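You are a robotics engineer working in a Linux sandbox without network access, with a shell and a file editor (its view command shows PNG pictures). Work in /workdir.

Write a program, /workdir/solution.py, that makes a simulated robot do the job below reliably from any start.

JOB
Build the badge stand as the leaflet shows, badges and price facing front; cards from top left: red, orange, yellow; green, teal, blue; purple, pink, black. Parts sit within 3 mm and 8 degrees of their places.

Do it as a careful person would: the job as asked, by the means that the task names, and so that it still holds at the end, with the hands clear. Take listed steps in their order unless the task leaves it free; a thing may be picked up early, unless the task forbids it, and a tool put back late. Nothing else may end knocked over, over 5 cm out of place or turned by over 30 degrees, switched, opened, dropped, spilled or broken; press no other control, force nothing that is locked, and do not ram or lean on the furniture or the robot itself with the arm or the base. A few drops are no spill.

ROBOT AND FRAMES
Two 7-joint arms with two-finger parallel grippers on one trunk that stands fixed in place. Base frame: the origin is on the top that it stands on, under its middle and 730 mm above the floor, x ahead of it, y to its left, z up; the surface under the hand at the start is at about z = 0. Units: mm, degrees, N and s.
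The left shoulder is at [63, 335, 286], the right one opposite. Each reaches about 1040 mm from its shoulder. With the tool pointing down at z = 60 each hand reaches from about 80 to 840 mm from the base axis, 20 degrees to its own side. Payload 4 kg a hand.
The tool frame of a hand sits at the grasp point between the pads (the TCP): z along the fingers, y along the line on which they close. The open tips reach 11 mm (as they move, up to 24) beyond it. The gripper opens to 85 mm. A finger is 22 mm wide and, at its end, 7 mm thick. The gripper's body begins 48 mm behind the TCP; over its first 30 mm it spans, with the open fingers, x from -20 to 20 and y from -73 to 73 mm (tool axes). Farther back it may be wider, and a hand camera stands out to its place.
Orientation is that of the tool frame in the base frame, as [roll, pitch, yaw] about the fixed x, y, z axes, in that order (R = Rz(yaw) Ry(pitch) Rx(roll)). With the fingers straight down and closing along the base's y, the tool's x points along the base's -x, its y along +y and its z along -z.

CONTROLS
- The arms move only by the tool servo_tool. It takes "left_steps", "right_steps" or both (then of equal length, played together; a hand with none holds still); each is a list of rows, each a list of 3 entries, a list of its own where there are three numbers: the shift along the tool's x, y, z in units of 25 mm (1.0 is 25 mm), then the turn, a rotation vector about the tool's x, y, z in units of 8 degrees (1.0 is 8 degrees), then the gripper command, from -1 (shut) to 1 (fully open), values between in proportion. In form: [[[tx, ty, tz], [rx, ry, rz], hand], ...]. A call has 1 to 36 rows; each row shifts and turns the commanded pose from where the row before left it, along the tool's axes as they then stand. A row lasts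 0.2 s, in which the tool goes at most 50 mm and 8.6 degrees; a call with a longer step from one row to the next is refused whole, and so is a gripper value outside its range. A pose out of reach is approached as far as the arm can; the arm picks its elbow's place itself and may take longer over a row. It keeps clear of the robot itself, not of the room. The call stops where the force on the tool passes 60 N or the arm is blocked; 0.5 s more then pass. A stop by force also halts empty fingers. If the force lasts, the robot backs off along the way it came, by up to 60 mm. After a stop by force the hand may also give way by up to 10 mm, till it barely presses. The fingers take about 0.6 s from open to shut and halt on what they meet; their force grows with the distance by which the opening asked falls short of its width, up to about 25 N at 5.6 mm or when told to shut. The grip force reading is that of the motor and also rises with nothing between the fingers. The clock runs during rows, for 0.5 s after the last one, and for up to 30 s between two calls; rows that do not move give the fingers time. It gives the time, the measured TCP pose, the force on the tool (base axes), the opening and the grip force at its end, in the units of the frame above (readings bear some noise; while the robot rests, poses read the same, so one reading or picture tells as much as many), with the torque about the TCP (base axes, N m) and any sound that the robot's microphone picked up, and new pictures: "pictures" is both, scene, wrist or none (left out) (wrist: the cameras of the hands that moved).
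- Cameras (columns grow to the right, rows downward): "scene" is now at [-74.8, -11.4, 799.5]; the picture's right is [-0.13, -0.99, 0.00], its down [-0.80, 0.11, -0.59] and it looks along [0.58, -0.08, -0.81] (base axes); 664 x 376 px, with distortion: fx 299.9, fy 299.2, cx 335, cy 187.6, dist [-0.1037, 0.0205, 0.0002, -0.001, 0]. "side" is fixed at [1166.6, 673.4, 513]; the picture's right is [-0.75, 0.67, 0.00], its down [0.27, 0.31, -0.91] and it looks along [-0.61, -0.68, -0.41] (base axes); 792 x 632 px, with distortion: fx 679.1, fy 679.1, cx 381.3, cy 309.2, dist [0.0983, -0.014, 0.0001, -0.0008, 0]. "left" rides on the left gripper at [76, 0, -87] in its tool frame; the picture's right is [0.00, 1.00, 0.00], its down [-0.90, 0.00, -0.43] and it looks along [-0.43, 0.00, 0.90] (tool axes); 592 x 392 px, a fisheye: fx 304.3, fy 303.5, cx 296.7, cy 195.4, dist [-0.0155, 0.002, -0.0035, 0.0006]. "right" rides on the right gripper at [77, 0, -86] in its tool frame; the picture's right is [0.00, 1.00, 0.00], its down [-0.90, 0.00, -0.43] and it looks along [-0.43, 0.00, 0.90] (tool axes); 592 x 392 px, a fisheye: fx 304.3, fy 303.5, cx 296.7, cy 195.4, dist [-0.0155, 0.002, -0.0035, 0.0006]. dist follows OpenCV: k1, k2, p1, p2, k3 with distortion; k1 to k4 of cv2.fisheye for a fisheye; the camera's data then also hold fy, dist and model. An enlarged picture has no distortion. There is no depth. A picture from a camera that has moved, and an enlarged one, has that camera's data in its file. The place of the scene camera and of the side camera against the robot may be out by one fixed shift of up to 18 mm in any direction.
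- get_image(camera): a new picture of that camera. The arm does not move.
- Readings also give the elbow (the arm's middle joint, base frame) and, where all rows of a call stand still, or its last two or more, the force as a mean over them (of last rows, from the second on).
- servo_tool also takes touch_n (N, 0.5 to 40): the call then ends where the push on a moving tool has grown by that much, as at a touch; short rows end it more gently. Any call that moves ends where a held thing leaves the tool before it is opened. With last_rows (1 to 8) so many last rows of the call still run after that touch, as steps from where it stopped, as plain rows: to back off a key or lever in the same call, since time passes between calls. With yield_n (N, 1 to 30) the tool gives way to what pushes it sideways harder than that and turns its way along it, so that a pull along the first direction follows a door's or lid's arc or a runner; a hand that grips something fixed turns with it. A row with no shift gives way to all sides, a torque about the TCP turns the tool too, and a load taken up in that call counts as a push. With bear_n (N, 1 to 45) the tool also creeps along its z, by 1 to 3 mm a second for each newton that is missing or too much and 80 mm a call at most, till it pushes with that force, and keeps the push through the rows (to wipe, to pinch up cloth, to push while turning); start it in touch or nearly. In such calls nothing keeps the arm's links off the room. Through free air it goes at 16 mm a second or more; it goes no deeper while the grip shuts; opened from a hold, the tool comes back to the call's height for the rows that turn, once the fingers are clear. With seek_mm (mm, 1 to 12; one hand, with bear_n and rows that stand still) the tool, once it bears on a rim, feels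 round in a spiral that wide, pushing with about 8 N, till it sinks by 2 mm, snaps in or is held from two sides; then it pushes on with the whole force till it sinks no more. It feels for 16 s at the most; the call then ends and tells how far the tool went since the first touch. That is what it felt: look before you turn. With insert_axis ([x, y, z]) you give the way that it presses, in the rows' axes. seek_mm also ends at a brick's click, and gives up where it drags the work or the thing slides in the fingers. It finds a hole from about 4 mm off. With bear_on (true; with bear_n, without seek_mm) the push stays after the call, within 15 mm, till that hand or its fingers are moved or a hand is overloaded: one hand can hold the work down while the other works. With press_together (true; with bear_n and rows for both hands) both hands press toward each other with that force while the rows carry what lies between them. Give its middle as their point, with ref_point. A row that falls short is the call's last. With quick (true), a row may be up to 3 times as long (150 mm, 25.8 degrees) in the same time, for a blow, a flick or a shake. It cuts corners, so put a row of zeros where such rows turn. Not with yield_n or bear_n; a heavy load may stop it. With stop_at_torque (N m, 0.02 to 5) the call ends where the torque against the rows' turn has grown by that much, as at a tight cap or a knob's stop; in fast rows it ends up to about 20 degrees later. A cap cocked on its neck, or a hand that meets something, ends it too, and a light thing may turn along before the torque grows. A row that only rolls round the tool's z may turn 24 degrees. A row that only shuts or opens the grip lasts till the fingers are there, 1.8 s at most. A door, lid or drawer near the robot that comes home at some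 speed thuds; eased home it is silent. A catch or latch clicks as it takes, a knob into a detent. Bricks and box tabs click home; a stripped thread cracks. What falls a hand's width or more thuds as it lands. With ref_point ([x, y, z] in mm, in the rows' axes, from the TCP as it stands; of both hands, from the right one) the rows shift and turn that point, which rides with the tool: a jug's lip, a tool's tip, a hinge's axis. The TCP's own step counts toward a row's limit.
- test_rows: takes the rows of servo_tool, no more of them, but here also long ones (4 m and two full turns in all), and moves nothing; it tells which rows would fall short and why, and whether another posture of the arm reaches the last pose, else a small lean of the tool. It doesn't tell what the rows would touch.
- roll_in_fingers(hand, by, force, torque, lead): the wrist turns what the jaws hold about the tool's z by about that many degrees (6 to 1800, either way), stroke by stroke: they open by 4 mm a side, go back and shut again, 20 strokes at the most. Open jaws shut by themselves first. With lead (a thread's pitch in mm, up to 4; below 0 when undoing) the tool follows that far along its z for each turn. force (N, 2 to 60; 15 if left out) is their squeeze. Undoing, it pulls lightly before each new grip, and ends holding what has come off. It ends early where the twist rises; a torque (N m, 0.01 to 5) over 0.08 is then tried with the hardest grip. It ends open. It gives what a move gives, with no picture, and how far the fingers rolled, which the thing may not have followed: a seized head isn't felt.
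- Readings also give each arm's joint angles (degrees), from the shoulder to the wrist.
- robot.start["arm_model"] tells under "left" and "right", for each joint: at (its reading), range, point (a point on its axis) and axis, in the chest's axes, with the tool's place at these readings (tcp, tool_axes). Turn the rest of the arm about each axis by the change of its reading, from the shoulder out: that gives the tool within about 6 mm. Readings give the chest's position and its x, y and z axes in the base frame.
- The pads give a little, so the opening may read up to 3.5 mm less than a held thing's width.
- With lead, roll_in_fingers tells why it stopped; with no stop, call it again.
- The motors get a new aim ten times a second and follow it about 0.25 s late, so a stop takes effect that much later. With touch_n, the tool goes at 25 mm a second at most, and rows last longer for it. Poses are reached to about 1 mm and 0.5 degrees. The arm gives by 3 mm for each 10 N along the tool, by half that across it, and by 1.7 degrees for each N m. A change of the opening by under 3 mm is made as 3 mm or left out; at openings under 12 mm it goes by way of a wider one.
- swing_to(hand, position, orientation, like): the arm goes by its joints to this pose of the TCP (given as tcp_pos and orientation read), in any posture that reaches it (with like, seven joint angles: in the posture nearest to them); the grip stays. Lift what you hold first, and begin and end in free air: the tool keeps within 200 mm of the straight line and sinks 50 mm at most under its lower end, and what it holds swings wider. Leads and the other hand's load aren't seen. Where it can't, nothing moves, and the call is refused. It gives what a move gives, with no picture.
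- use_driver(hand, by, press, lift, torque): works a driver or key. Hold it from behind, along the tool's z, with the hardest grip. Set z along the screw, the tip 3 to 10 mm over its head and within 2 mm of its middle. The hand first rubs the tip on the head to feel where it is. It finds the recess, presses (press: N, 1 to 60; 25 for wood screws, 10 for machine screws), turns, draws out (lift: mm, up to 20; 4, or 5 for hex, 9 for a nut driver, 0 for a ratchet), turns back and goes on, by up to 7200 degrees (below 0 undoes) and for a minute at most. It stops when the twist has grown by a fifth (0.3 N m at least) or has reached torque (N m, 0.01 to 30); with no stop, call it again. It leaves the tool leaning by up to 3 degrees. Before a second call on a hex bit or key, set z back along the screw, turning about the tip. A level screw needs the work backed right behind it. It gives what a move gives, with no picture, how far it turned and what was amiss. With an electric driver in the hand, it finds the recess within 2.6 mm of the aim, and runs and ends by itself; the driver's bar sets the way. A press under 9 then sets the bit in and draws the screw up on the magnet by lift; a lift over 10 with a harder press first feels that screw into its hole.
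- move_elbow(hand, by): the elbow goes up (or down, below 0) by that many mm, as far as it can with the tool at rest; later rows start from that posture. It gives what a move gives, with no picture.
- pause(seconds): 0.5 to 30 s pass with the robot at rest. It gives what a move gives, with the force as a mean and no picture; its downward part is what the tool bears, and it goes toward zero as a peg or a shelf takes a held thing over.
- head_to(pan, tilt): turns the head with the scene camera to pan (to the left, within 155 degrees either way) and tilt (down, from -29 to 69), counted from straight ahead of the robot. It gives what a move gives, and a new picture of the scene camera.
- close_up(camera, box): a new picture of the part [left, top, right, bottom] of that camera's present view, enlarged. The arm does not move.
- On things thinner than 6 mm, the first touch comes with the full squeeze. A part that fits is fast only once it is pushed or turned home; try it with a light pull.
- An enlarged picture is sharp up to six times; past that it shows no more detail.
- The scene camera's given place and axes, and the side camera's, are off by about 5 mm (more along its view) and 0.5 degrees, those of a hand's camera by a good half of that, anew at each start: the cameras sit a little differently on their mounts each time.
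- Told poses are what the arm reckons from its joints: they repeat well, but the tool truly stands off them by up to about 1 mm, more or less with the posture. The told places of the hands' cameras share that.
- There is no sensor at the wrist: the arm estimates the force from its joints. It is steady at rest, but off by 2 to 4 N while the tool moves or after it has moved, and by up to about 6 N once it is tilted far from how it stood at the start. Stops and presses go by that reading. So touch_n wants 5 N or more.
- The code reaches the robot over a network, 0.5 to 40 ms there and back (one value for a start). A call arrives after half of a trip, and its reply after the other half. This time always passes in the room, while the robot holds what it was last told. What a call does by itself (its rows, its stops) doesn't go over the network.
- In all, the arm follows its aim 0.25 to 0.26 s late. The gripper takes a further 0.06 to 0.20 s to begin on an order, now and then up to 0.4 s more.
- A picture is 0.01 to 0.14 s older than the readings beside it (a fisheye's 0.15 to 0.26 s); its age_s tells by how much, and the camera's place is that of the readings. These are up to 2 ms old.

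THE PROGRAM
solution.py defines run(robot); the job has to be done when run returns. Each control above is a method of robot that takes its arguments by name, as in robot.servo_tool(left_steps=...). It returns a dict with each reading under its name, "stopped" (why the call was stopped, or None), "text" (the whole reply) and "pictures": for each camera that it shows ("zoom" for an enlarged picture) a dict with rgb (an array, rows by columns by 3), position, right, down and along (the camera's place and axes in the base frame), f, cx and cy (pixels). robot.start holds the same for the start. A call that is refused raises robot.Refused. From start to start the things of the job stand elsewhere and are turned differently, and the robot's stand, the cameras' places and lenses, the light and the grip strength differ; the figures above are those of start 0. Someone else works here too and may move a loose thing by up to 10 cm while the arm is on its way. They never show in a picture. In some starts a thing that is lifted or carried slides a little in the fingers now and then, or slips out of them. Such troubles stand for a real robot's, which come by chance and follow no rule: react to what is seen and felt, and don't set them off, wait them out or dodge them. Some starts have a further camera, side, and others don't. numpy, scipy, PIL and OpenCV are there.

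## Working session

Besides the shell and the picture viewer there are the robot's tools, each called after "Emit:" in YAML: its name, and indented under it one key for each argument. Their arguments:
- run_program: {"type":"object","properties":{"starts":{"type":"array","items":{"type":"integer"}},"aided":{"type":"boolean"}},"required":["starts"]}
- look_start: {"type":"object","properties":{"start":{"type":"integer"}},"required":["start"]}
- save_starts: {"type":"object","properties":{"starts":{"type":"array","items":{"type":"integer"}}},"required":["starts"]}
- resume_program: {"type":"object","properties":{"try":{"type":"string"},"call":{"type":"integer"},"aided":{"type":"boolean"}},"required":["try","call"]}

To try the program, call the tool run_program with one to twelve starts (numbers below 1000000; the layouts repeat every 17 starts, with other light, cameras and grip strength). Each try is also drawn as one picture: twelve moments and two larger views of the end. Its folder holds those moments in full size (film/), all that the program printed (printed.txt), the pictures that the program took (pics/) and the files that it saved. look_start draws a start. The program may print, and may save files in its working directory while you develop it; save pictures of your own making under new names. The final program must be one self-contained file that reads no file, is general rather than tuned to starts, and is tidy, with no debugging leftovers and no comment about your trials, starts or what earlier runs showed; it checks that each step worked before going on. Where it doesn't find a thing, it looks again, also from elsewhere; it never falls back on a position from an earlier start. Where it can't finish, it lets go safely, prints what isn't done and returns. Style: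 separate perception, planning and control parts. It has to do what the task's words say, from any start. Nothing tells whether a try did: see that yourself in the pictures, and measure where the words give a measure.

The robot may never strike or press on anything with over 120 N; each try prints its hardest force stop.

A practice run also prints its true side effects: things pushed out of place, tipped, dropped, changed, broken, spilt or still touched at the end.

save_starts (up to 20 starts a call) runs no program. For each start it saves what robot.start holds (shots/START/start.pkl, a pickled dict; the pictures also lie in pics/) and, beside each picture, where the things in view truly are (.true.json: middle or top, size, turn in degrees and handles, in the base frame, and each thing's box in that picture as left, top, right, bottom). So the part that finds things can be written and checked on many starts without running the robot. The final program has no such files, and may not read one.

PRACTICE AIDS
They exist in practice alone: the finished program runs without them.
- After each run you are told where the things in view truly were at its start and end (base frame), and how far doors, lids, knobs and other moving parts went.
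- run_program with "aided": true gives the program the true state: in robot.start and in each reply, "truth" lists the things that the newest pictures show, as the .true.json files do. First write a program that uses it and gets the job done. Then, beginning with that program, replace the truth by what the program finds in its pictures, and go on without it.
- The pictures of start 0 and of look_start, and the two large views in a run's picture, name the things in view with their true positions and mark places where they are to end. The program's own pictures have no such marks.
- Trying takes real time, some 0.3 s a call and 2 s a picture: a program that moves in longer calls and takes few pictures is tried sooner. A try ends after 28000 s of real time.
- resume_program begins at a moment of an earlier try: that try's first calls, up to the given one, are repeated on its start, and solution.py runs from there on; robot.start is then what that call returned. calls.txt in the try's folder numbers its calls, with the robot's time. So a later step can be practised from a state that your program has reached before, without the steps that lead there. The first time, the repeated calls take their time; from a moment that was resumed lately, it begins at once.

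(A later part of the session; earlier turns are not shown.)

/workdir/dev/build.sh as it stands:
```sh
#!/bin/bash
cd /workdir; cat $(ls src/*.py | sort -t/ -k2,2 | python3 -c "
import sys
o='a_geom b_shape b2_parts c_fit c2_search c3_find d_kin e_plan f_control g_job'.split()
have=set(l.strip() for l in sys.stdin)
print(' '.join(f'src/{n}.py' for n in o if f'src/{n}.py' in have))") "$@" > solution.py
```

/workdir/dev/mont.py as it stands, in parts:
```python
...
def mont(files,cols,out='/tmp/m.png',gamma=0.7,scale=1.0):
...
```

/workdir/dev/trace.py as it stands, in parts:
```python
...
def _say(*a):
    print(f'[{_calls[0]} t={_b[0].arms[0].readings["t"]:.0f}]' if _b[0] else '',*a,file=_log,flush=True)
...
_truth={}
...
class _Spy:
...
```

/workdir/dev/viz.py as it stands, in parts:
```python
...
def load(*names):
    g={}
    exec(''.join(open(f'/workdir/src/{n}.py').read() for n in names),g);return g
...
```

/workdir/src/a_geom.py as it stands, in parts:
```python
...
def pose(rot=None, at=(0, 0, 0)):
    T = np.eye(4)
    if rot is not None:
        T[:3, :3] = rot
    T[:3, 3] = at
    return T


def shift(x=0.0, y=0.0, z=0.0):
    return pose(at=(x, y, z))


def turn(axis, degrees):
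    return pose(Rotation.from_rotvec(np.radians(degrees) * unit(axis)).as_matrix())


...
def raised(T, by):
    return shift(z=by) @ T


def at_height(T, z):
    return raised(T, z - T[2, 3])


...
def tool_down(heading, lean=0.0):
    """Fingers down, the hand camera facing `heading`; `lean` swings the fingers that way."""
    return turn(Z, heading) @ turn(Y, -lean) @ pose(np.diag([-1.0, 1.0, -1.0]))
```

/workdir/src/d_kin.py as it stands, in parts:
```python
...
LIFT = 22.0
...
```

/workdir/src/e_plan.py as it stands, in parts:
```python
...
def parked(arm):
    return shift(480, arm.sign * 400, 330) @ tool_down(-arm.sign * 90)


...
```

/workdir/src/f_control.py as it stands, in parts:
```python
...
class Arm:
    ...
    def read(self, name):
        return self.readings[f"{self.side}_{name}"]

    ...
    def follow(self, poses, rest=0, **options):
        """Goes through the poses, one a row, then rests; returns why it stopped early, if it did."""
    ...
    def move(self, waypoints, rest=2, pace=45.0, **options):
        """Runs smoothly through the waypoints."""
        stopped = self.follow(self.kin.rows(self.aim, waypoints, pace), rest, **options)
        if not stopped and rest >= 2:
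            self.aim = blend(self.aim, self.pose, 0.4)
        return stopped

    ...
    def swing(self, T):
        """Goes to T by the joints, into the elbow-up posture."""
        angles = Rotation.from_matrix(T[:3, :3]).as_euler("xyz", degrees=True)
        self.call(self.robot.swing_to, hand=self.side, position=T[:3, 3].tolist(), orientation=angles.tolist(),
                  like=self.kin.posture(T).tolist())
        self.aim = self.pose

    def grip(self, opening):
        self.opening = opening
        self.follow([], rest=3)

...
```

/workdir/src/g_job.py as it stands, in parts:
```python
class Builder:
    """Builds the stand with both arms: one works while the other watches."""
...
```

```bash
cd /workdir; for s in 0 4 5; do echo == $s; tail -9 runs/010_start$s/trace.txt | cut -c1-330; done; echo == 1; grep -A28 "SEAT header" runs/010_start1/trace.txt | cut -c1-260; tail -1 runs/010_start7/trace.txt
```

```text
== 0
[174 t=360]  pick left [659.57 220.12   9.83] x 0 lean 0 open 16.5
[176 t=365]   fit38 orange s=0.80/33 x=0.79 d=[ 0.11  0.9  -0.24  1.54  0.   -0.37]
[178 t=368]   call left stop: None pos [658.6 220.2  91.8] F [-1.5 -0.1  3.2] w 16.8
[180 t=371]   held w 1.6 f 18.0 J [ -3.  54. -31.  63.  27.  69.  64.]
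[181 t=373]   call left stop: stopped in row 9 (left hand): the held thing left the tool;  pos [604.  140.5 297.4] F [-2.4  0.3  1.2] w 0.0
[181 t=373]   text: heard: thud
[181 t=373] TROUBLE in travel Trouble the left arm did not arrive
[181 t=373] TROUBLE in fit_in Trouble the left arm did not arrive
[181 t=373] END real 627 cpu 56
== 4
[250 t=466] DONE teal card [-0.31  0.   -0.61 -0.26 -0.01 -0.33] TRUE teal badge card [566.0, 15.0, 118.0] yaw 90.0 tilt 6 z [83.0, 153.0]
[250 t=466] SEAT blue card
[251 t=470]  pick left [510.18 319.87   8.85] x 0 lean 0 open 16.5
[253 t=474]   fit55 blue c s=0.87/43 x=0.89 d=[0.61 0.97 0.16 2.67 0.01 0.31]
[255 t=477]   call left stop: None pos [509.1 320.8  91.7] F [-0.3 -1.   1. ] w 16.7
[257 t=480]   call left stop: stopped in row 5 (left hand): the held thing left the tool;  pos [509.3 320.6 114. ] F [-0.9 -1.2 -0.7] w 0.0
[257 t=480] TROUBLE in pick Trouble the blue card does not come up
[257 t=480] TROUBLE in fit_in Trouble the blue card does not come up
[257 t=480] END real 823 cpu 59
== 5
[36 t=97] SEARCH lacking 0 8
[37 t=131]   text: left hand out of reach, approached as far as the arm can: row 13 (row 13: joint 6 at its end (1 is at the shoulder); short by 5.0 mm and 3.0 degrees)
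[37 t=131] TROUBLE in travel Trouble the left arm did not arrive
[37 t=131] TROUBLE in survey Trouble the left arm did not arrive
[37 t=131] END real 286 cpu 43
== 1
[369 t=644] SEAT header
[370 t=651]  pick right [ 574.5  -321.05    9.82] x 0 lean 0 open 37.0
[372 t=656]   fit78 header s=0.58/83 x=0.57 d=[ 0.29  4.44  1.36 -0.05  0.02 -0.02]
[374 t=660]   call right stop: None pos [ 574.3 -325.6   50.9] F [0.  1.  1.5] w 36.4
[376 t=663]   held w 22.0 f 37.8 J [-12.  45. -22.  89.  20.  50. -16.]
[379 t=669]   fit79 header s=0.63/211 x=0.12 d=[ 2.22 -0.27 -1.7   0.22 -0.04 -0.08] | dowel s=0.85/31 x=0.86 | dowel s=0.77/33 x=0.76 st=[-0.38  0.32 -0.1 ]
[379 t=669]    err [ 4.67  0.9  10.93  0.22  0.12  0.06] doubt 0.92 track [-0.35 -0.15 -0.13  0.    0.16 -0.15]
[382 t=671]   fit80 header s=0.63/208 x=0.13 d=[-0.27  0.34  0.   -0.02 -0.07 -0.05] | dowel s=0.90/24 x=0.90 | dowel s=0.77/25 x=0.77 st=[-0.23  0.26  0.11]
[382 t=671]    err [ 0.1   0.04  3.62  0.2   0.05 -0.13] doubt 0.82 track [-0.05 -0.34  0.23 -0.13  0.07 -0.04]
[383 t=673]   call right stop: None pos [512.   19.4 253.6] F [-0.2 -0.1  0.9] w 22.0
[384 t=676]   call right stop: None pos [512.5  19.4 248.1] F [-0.9 -0.4  4.8] w 22.0
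[385 t=677]   call right stop: None pos [512.3  19.6 247.6] F [-0.9 -0.4  4.9] w 22.0
[385 t=677]   pressed 0 True [-0.76  0.24 -9.2   0.2   0.75 -0.13] F [-0.9 -0.4  4.9]
[388 t=681]   text: heard: thud
[390 t=681]   fit81 header s=0.19/311 x=0.06 d=[-0.36 -1.75  1.04 -0.41  0.05 -0.11] | dowel s=0.91/19 x=0.91 | dowel s=0.76/19 x=0.76 st=[-0.56 -0.9   0.31]
[390 t=681]    err [-0.13 -1.47 -9.96 -0.41  0.05 -0.13] doubt 0.81 track [-0.43 -0.3   0.47  0.   -0.06 -0.  ]
[390 t=681] DONE header [ 0.13  1.47  1.04  0.41 -0.05 -0.13] TRUE orange badge card [520.0, 15.0, 148.0] yaw 90.0 tilt 6 z [112.0, 183.0]
[390 t=681] SEAT price slate
[392 t=691]  pick left [659.95 320.37   7.99] x 0 lean 0 open 85.0
[394 t=698]   fit82 price  s=0.86/37 x=0.86 d=[ 0.04  0.25  0.78  1.07 -0.01  0.07]
[396 t=701]   call left stop: None pos [659.5 320.1  39. ] F [-0.1 -0.9 -0.7] w 85.2
[398 t=704]   held w 70.0 f 38.1 J [  7.  53.  12.  70. -12.  58.   7.]
[401 t=708]   fit83 price  s=0.80/42 x=0.58 d=[ 0.1   0.14  0.41 -0.12 -0.    0.21] | base s=0.87/77 x=0.87 st=[-0.29 -0.07 -0.1 ]
[401 t=708]    err [ 0.01  0.59 12.09 -0.15  0.02  0.1 ] doubt 0.52 track [-0.22  0.17  0.26 -0.    0.01  0.08]
[404 t=710]   fit84 price  s=0.86/37 x=0.51 d=[ 0.07 -0.04 -0.07 -0.12  0.   -0.02] | base s=0.93/53 x=0.93 st=[-0.27 -0.05 -0.02]
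[404 t=710]    err [-0.33  0.34  3.85 -0.27  0.02  0.07] doubt 0.63 track [-0.22  0.05  0.19 -0.01  0.09 -0.06]
[405 t=712]   call left stop: None pos [644.8  15.4  54.9] F [ 1.8 -1.   0.2] w 70.0
[406 t=714]   call left stop: stopped in row 7 (left hand): the force on the tool changed  pos [645.2  14.9  49.8] F [-0.4 -0.4  0.7] w 70.0
[407 t=716]   call left stop: None pos [645.3  14.8  49.8] F [-1.3  0.3  3.9] w 70.0
[411 t=713] END real 1147 cpu 69
```

```bash
cd /workdir && for s in 2 3 13 14; do echo == $s; tail -7 runs/010_start$s/trace.txt | cut -c1-220; done; grep -h "DONE" runs/010_start{7,15}/trace.txt | cut -c1-200 | grep -E "dowel|header|slate|green|black"
```

```text
== 2
[102 t=238] SEAT middle rail
[105 t=253]  pick right [ 573.91 -156.73    9.42] x -66 lean 0 open 37.0
[107 t=258]   fit25 plain  s=0.82/136 x=0.64 d=[-0.5   0.03  0.94  0.02  0.07  0.07]
[109 t=261]   call right stop: stopped in row 6 (right hand): the force on the tool changed pos [ 640.8 -156.5   54.1] F [-1.6 -0.7  3.1] w 37.3
[109 t=261] TROUBLE in pick Trouble the fingers met something at the plain rail
[109 t=261] TROUBLE in fit_in Trouble the fingers met something at the plain rail
[109 t=261] END real 476 cpu 51
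== 3
[90 t=229] SEAT low rail
[91 t=236]  pick right [ 574.43 -266.55    8.93] x 0 lean 0 open 33.0
[93 t=242]   fit21 plain  s=0.83/142 x=0.64 d=[ 0.11  0.36  0.76 -0.01  0.06  0.09]
[95 t=246]   call right stop: stopped in row 6 (right hand): the force on the tool changed pos [ 573.4 -266.3   54. ] F [ 0.  -0.4 -0.1] w 32.8
[95 t=246] TROUBLE in pick Trouble the fingers met something at the plain rail
[95 t=246] TROUBLE in fit_in Trouble the fingers met something at the plain rail
[95 t=246] END real 480 cpu 48
== 13
[107 t=247] SEAT middle rail
[110 t=261]  pick right [ 576.07 -157.27    9.18] x -66 lean 0 open 37.0
[112 t=266]   fit25 plain  s=0.86/144 x=0.54 d=[-0.15  0.71  0.62 -0.01  0.05  0.05]
[114 t=269]   call right stop: stopped in row 6 (right hand): the force on the tool changed pos [ 642.8 -158.8   53.3] F [-0.7  1.1  0.1] w 37.3
[114 t=269] TROUBLE in pick Trouble the fingers met something at the plain rail
[114 t=269] TROUBLE in fit_in Trouble the fingers met something at the plain rail
[114 t=269] END real 492 cpu 51
== 14
[96 t=225] SEAT low rail
[97 t=233]  pick right [ 569.19 -155.39    9.12] x 0 lean 0 open 37.0
[99 t=236]   fit23 plain  s=0.85/144 x=0.77 d=[ 0.12  0.68  0.65  0.02  0.06 -0.01]
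[101 t=240]   call right stop: stopped in row 6 (right hand): the force on the tool changed pos [ 567.8 -154.6   53.8] F [ 0.8 -0.8  1.1] w 36.7
[101 t=240] TROUBLE in pick Trouble the fingers met something at the plain rail
[101 t=240] TROUBLE in fit_in Trouble the fingers met something at the plain rail
[101 t=240] END real 478 cpu 48
[233 t=446] DONE green card [-0.84  0.09  0.12  3.53 -0.04 -0.05] TRUE green badge card [566.0, -48.0, 118.0] yaw 90.0 tilt 6 z [83.0, 153.0]
[329 t=578] DONE black card [ 0.1  -0.19 -0.3   4.05 -0.18  0.11] TRUE blue badge card [566.0, 77.0, 118.0] yaw 90.0 tilt 6 z [83.0, 153.0]
[349 t=610] DONE left dowel [-0.21  0.22 -1.48  1.53 -0.07 -0.07] TRUE dowel post [515.0, -99.0, 160.0] yaw 89.0 tilt 0 z [108.0, 212.0]
[370 t=644] DONE right dowel [ 0.17 -0.58 -0.15  0.12 -0.14 -0.06] TRUE dowel post [515.0, 129.0, 160.0] yaw 90.0 tilt 0 z [108.0, 212.0]
[390 t=680] DONE header [-1.31 -0.56 -0.1   0.15  0.24 -0.37] TRUE header sign [514.0, 15.0, 217.0] yaw 90.0 tilt 0 z [196.0, 238.0]
[411 t=713] DONE price slate [-0.06 -0.22  2.44 -0.84 -0.08 -0.28] TRUE price slate [645.0, 15.0, 36.0] yaw 90.0 tilt 1 z [20.0, 52.0]
[237 t=454] DONE green card [-0.11  0.18  0.19  4.39 -0.09 -0.06] TRUE green badge card [616.0, -47.0, 118.0] yaw 90.0 tilt 6 z [83.0, 153.0]
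[334 t=585] DONE black card [ 0.28  0.25  0.43  4.56  0.07 -0.26] TRUE blue badge card [616.0, 78.0, 118.0] yaw 90.0 tilt 6 z [83.0, 153.0]
[354 t=615] DONE left dowel [-0.07 -0.01 -1.57  0.89 -0.1  -0.04] TRUE dowel post [565.0, -98.0, 160.0] yaw 91.0 tilt 0 z [108.0, 212.0]
[375 t=649] DONE right dowel [ 0.4   0.26 -1.76  0.36 -0.2  -0.11] TRUE dowel post [563.0, 130.0, 160.0] yaw 90.0 tilt 0 z [108.0, 212.0]
[398 t=686] DONE header [-1.16 -1.29  0.55  0.01 -0.09 -0.86] TRUE header sign [564.0, 15.0, 217.0] yaw 91.0 tilt 0 z [196.0, 238.0]
[419 t=719] DONE price slate [-0.81  1.18  0.24 -1.3  -0.03  0.11] TRUE price slate [695.0, 15.0, 36.0] yaw 90.0 tilt 0 z [20.0, 52.0]
```

```bash
cd /workdir && python3 - <<'E'
import cv2,sys;sys.path.insert(0,'dev');from mont import mont
import numpy as np
a=cv2.imread('runs/010_start1/f078.jpg');b=cv2.imread('runs/010_start1/f080.jpg');c=cv2.imread('runs/010_start7/f079.jpg')
print(a.shape,b.shape,c.shape)
mont([a,b[:,:592],b[:,592:]],3)
E
for s in 0 1 2 3 4 7 13 14 15; do echo -n "$s: "; grep -A1 "held w" runs/010_start$s/trace.txt | grep fit | sed -E 's/.*fit[0-9]+ (.{6}) s=([0-9.]+).*x=([0-9.]+) d=\[([^]]*)\].*/\1 \2 \4/' | awk '{n=NF; m=0; for(i=n-5;i<=n;i++){v=$i<0?-$i:$i; if(v>m)m=v}; printf "%s:%s/%.1f ", $1,$(n-6),m}'; echo; done; grep -h "held w" runs/010_start*/trace.txt | awk '{print $5,int($7)}' | sort | uniq -c | tr '\n' ';'
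```

```text
(592, 592, 3) (592, 1184, 3) (592, 592, 3)
0: [56:base/0.0 [77:|/0.0 plain:0.82/1.1 plain:0.79/2.1 drille:0.68/2.6 red:0.85/0.4 
1: [50:|/0.0 [71:|/0.0 plain:0.86/1.5 plain:0.83/1.3 drille:0.73/0.8 red:0.89/0.9 orange:0.86/1.3 yellow:0.90/0.7 green:0.90/0.2 teal:0.93/0.4 blue:0.90/0.5 purple:0.90/0.5 pink:0.84/0.8 black:0.86/0.8 [338:|/0.0 [359:|/0.0 header:0.63/2.2 price:0.80/0.4 
2: [52:|/0.0 [72:base/0.0 plain:0.88/1.0 
3: [51:|/0.0 [80:|/0.0 
4: [53:|/0.0 [75:|/0.0 plain:0.89/0.8 plain:0.89/1.0 drille:0.74/0.8 red:0.85/0.6 orange:0.84/1.2 yellow:0.71/4.3 green:0.82/0.7 teal:0.77/0.3 
7: [56:|/0.0 [77:base/0.0 plain:0.86/0.7 plain:0.73/1.6 drille:0.73/0.8 red:0.85/0.4 orange:0.88/1.1 yellow:0.82/0.8 green:0.84/0.4 teal:0.78/0.5 blue:0.82/0.7 purple:0.84/0.4 pink:0.89/0.5 black:0.74/0.8 [339:|/0.0 [360:|/0.0 header:0.89/2.3 price:0.79/0.5 
13: [56:|/0.0 [77:base/0.0 plain:0.88/1.5 
14: [52:|/0.0 [79:|/0.0 
15: [54:|/0.0 [77:base/0.0 plain:0.82/2.7 plain:0.89/1.8 drille:0.76/1.7 red:0.91/0.8 orange:0.90/0.7 yellow:0.84/0.9 green:0.85/0.7 teal:0.86/0.4 blue:0.77/1.0 purple:0.84/0.2 pink:0.83/0.6 black:0.79/0.5 [344:|/0.0 [365:|/0.0 header:0.90/2.3 price:0.74/0.5 
      6 1.4 31;      3 1.4 32;      2 1.5 24;      3 1.5 25;      2 1.6 18;      2 1.6 25;      7 1.6 26;      4 1.6 30;      5 1.6 31;      2 11.9 38;      1 12.0 32;      1 12.0 33;      2 12.0 37;      2 22.0 24;      1 22.0 25;      3 22.0 31;      5 22.0 32;      2 22.0 37;      5 22.0 38;      1 22.0 39;      1 22.1 21;      1 5.9 20;      1 5.9 21;      2 5.9 30;      1 5.9 31;      1 5.9 32;      1 5.9 39;      1 5.9 40;      3 6.0 23;      1 6.0 24;      2 6.0 32;      2 6.0 36;      2 6.1 37;      1 69.8 38;      1 70.0 32;      1 70.0 38;
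```

View /tmp/m.png

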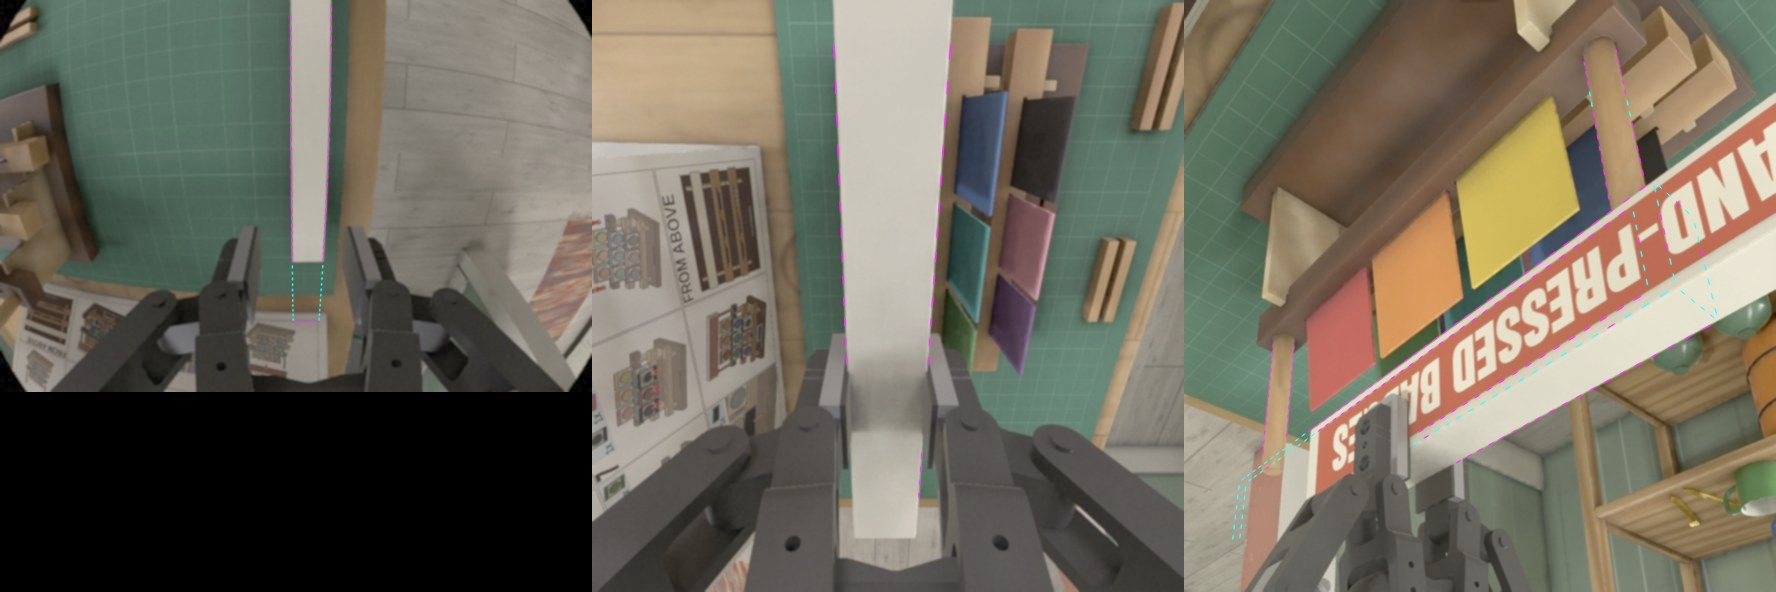

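```bash
cd /workdir && grep -A1 "held w" runs/010_start4/trace.txt | cut -c1-170; grep -h "held w" runs/010_start{0,1,7,15}/trace.txt | awk '{printf "%s/%s ",$5,$7}'; echo; sed -n 176,182p runs/010_start0/calls.txt | cut -c1-300; python3 - <<'E'
import sys;sys.path.insert(0,'dev');from mont import mont
import glob
print(sorted(glob.glob('runs/010_start0/film/*')))
E
```

```text
[49 t=154]   held w 5.9 f 30.5 J [  22.   76.  -14.    8.    4.   92. -114.]
[53 t=165]   fit14 cheek s=0.83/143 x=0.78 d=[-0.73  0.16  0.81  0.08 -0.   -0.26] | base s=0.92/202 x=0.89 st=[-0.    0.77  0.32]
--
[72 t=204]   held w 5.9 f 30.8 J [  5.  66. -36.  36.  33.  84.  65.]
[75 t=210]   fit18 cheek s=0.88/167 x=0.85 d=[-0.64 -0.67  0.04  0.19  0.04 -0.02] | base s=0.87/125 x=0.86 st=[0.07 0.31 0.14]
--
[99 t=248]   held w 22.0 f 31.8 J [-10.  48. -29.  89.  28.  50. -29.]
[102 t=253]   fit24 plain  s=0.89/211 x=0.76 d=[ 0.6  -0.43 -0.79  0.27 -0.11  0.03] | cheek s=0.77/33 x=0.80 | cheek s=0.75/132 x=0.77 st=[-1.42  0.18 -0.03]
--
[118 t=277]   held w 22.0 f 31.7 J [  2.  58. -30.  67.  29.  62. -35.]
[121 t=282]   fit28 plain  s=0.89/223 x=0.73 d=[ 0.42  0.09 -0.97 -0.36  0.1  -0.08] | cheek s=0.74/112 x=0.73 | cheek s=0.80/62 x=0.85 st=[-0.71  0.12 -0.02]
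--
[137 t=305]   held w 22.0 f 31.6 J [ -5.  50. -31.  87.  30.  52. -36.]
[140 t=310]   fit32 drille s=0.74/227 x=0.67 d=[ 0.78 -0.65 -0.44  0.17 -0.07  0.01] | cheek s=0.85/25 x=0.83 | cheek s=0.84/70 x=0.84 st=[-1.42  0.05 -0.65]
--
[159 t=346]   held w 1.5 f 25.1 J [ -8.  44. -34.  88.  28.  57.  55.]
[162 t=350]   fit36 red ca s=0.85/62 x=0.85 d=[ 0.18  0.64 -0.57 -0.03  0.09 -0.08] | drille s=0.78/229 x=0.71 st=[ 0.58  0.31 -0.34]
--
[178 t=371]   held w 1.5 f 25.3 J [ -4.  54. -33.  64.  28.  69.  62.]
[181 t=376]   fit40 orange s=0.84/60 x=0.89 d=[-0.11  0.56 -1.23 -0.08 -0.17  0.01] | drille s=0.76/185 x=0.81 st=[ 0.63 -0.08 -0.23]
--
[198 t=399]   held w 1.5 f 24.9 J [-23.  32. -34. 110.  25.  45.  65.]
[201 t=404]   fit44 yellow s=0.71/60 x=0.83 d=[-0.78  0.64 -4.3  -0.08  0.22 -0.02] | drille s=0.74/124 x=0.84 st=[ 0.33 -0.09 -0.17]
--
[218 t=425]   held w 1.5 f 24.7 J [ -7.  49. -34.  77.  28.  63.  59.]
[221 t=429]   fit48 green  s=0.82/55 x=0.84 d=[-0.7   0.44 -0.65 -0.03  0.06 -0.12] | plain  s=0.84/85 x=0.74 st=[ 0.15 -0.01 -0.34]
--
[237 t=450]   held w 1.5 f 25.0 J [ -9.  39. -35.  98.  28.  52.  52.]
[240 t=455]   fit52 teal c s=0.77/28 x=0.84 d=[ 0.27  0.15 -0.22 -0.28 -0.21  0.03] | plain  s=0.83/42 x=0.54 st=[ 0.48  0.18 -0.05]
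6.0/23.9 6.0/24.4 22.0/25.0 22.0/24.8 22.0/24.3 1.6/18.6 1.6/18.0 6.0/36.7 6.0/36.6 22.0/38.0 22.0/38.0 22.0/37.8 1.6/30.7 1.6/31.1 1.6/30.6 1.6/31.0 1.6/31.0 1.6/31.5 1.6/30.9 1.6/31.0 1.6/30.6 12.0/37.2 12.0/37.3 22.0/37.8 70.0/38.1 6.0/32.2 6.0/32.0 22.0/32.4 22.0/32.6 22.0/32.7 1.6/26.1 1.6/26.8 1.6/26.1 1.6/26.0 1.6/26.5 1.6/26.1 1.6/25.7 1.6/26.0 1.6/25.6 12.0/32.9 12.0/33.0 22.0/32.5 70.0/32.8 6.1/37.8 6.1/37.9 22.0/38.9 22.0/38.9 22.0/38.9 1.4/31.7 1.4/31.9 1.4/32.1 1.4/31.8 1.4/32.0 1.4/31.6 1.4/31.8 1.4/31.8 1.4/32.2 11.9/38.8 11.9/38.1 22.0/39.0 69.8/38.9 
176 365.0 s close_up
177 366.0 s servo_tool
178 367.9 s servo_tool
179 369.4 s servo_tool
180 370.9 s servo_tool
181 373.4 s servo_tool
['runs/010_start0/film/00_0s.png', 'runs/010_start0/film/01_23s.png', 'runs/010_start0/film/02_43s.png', 'runs/010_start0/film/03_64s.png', 'runs/010_start0/film/04_90s.png', 'runs/010_start0/film/05_144s.png', 'runs/010_start0/film/06_162s.png', 'runs/010_start0/film/07_193s.png', 'runs/010_start0/film/08_231s.png', 'runs/010_start0/film/09_272s.png', 'runs/010_start0/film/10_325s.png', 'runs/010_start0/film/11_373s.png']
```

View /workdir/runs/010_start0/film.png

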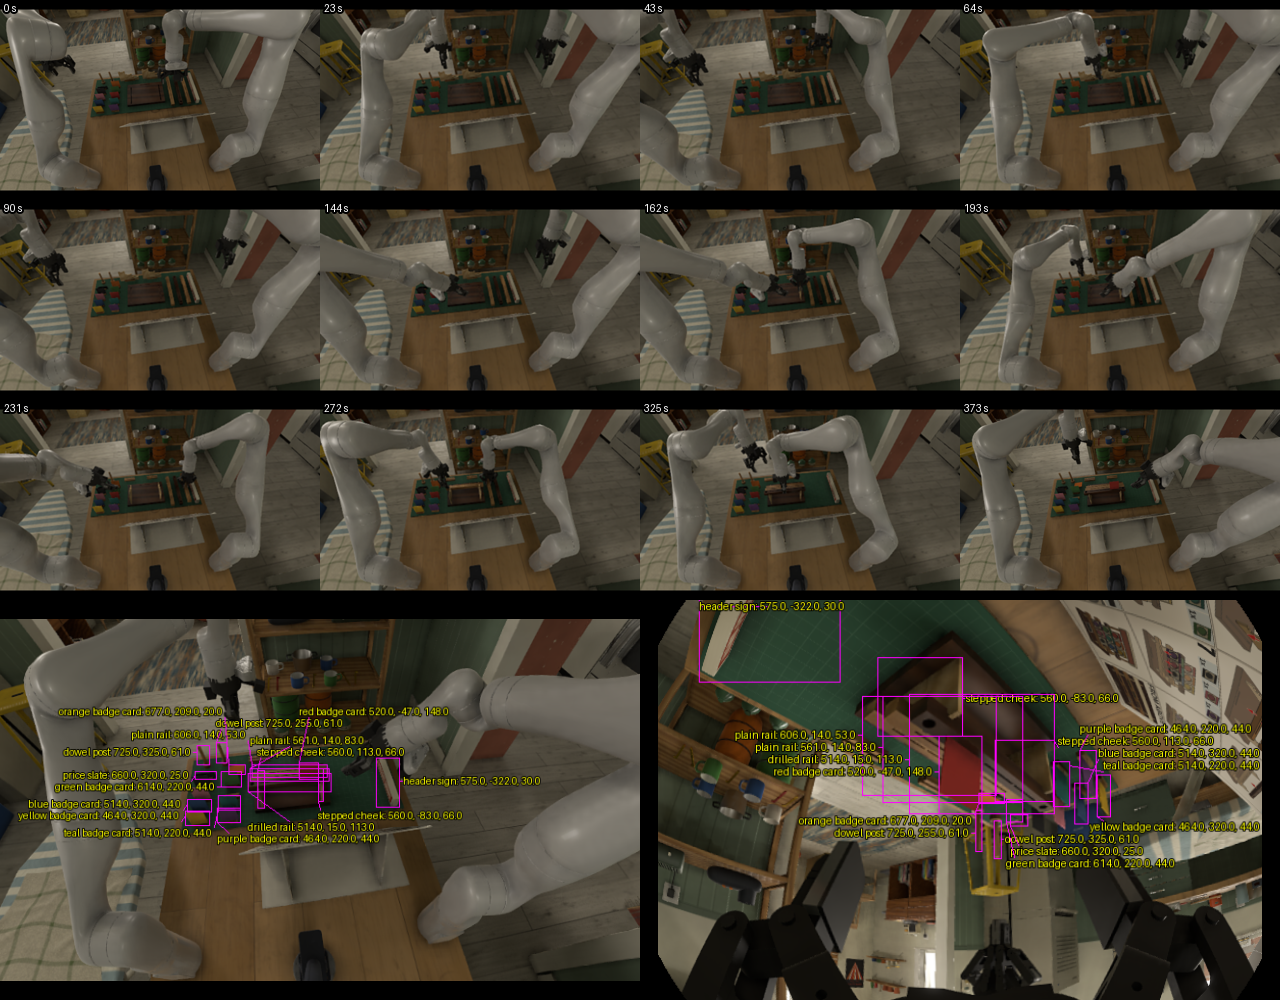

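```bash
cd /workdir && cat > dev/x_grip.py <<'E'

def run(robot):
    spy=_Spy(robot);b=Builder(spy);arm=b.arms[0]
    def things():
        t=_truth['now']
        return t
    _truth['now']=robot.start['truth']
    cards=[t for t in things() if 'card' in t['name']]
    seen={};[seen.setdefault(t['name'],t) for t in cards];cards=list(seen.values())
    for a in b.arms:
        a.move([at_height(a.aim,max(a.aim[2,3],340))],0);a.swing(parked(a))
    lost=set();n=0
    for rnd in range(5):
      for i,c in enumerate(cards):
        if c['name'] in lost or n>=26: continue
        n+=1;deep=(i+rnd)%2
        x,y,_=c['centre']
        at=shift(x-(0.6 if deep else 2.2),y,9+(35 if deep else 58.5)+24.4)@tool_down(90)
        arm.opening=20 if deep else 16.5
        arm.move([at_height(arm.aim,max(160,arm.aim[2,3])),at_height(at,160)],0)
        arm.move([at],1,pace=8,touch_n=10)
        arm.grip(0);w=arm.read('gripper_width');home=arm.pose;t0=arm.readings['t']
        s=arm.move([raised(arm.aim,LIFT)],0,pace=5)
        far=shift(0,0,150)@at
        s=s or arm.move([at_height(at,260),shift(x-60,y-160,260)@tool_down(90),at_height(at,260),raised(home,45)],3)
        spy.get_image(camera='left')
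        now=[t for t in things() if t['name']==c['name']]
        dz=now[0]['centre'][2]-44-(arm.pose[2,3]-home[2,3]) if now else None
        _say('PICK',n,c['name'][:6],'deep' if deep else 'shallow','w',w,arm.read('gripper_width'),'dz',dz and round(dz,1),now and (now[0]['centre'],now[0]['tilt']),'STOP %s at %s after %.1f'%(s[:20],arm.pose[:3,3]-home[:3,3],arm.readings['t']-t0) if s else '')
        if s or dz is None:
            arm.grip(30)
            if not now or now[0]['tilt']>10 or abs(now[0]['centre'][2]-44)>2: lost.add(c['name'])
            continue
        low=raised(home,-dz if abs(dz)>1.5 else 0)
        arm.move([raised(low,14)],1,pace=10)
        arm.follow([raised(low,11-.2*k)@turn(Z,68.75*k)@shift(y=1.2*(k%2))@turn(Z,-68.75*k) for k in range(17)]+[raised(low,h) for h in (6,4,2,.5)],1,touch_n=9)
        if arm.pose[2,3]-low[2,3]>4: lost.add(c['name']);_say('putback failed')
        arm.grip(20)
    print('done')
E
dev/build.sh dev/trace.py dev/x_grip.py; python3 -c "
import pickle;s=pickle.load(open('shots/0/start.pkl','rb'));print(s.keys())"
```

```text
dict_keys(['stopped', 'text', 't', 'left_tcp_pos', 'left_orientation', 'left_ft_force', 'left_torque', 'left_gripper_width', 'left_finger_force', 'left_joint angles', 'left_elbow', 'right_tcp_pos', 'right_orientation', 'right_ft_force', 'right_torque', 'right_gripper_width', 'right_finger_force', 'right_joint angles', 'right_elbow', 'chest position', 'chest axes', 'head pan, tilt', 'pictures', 'arm_model'])
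```

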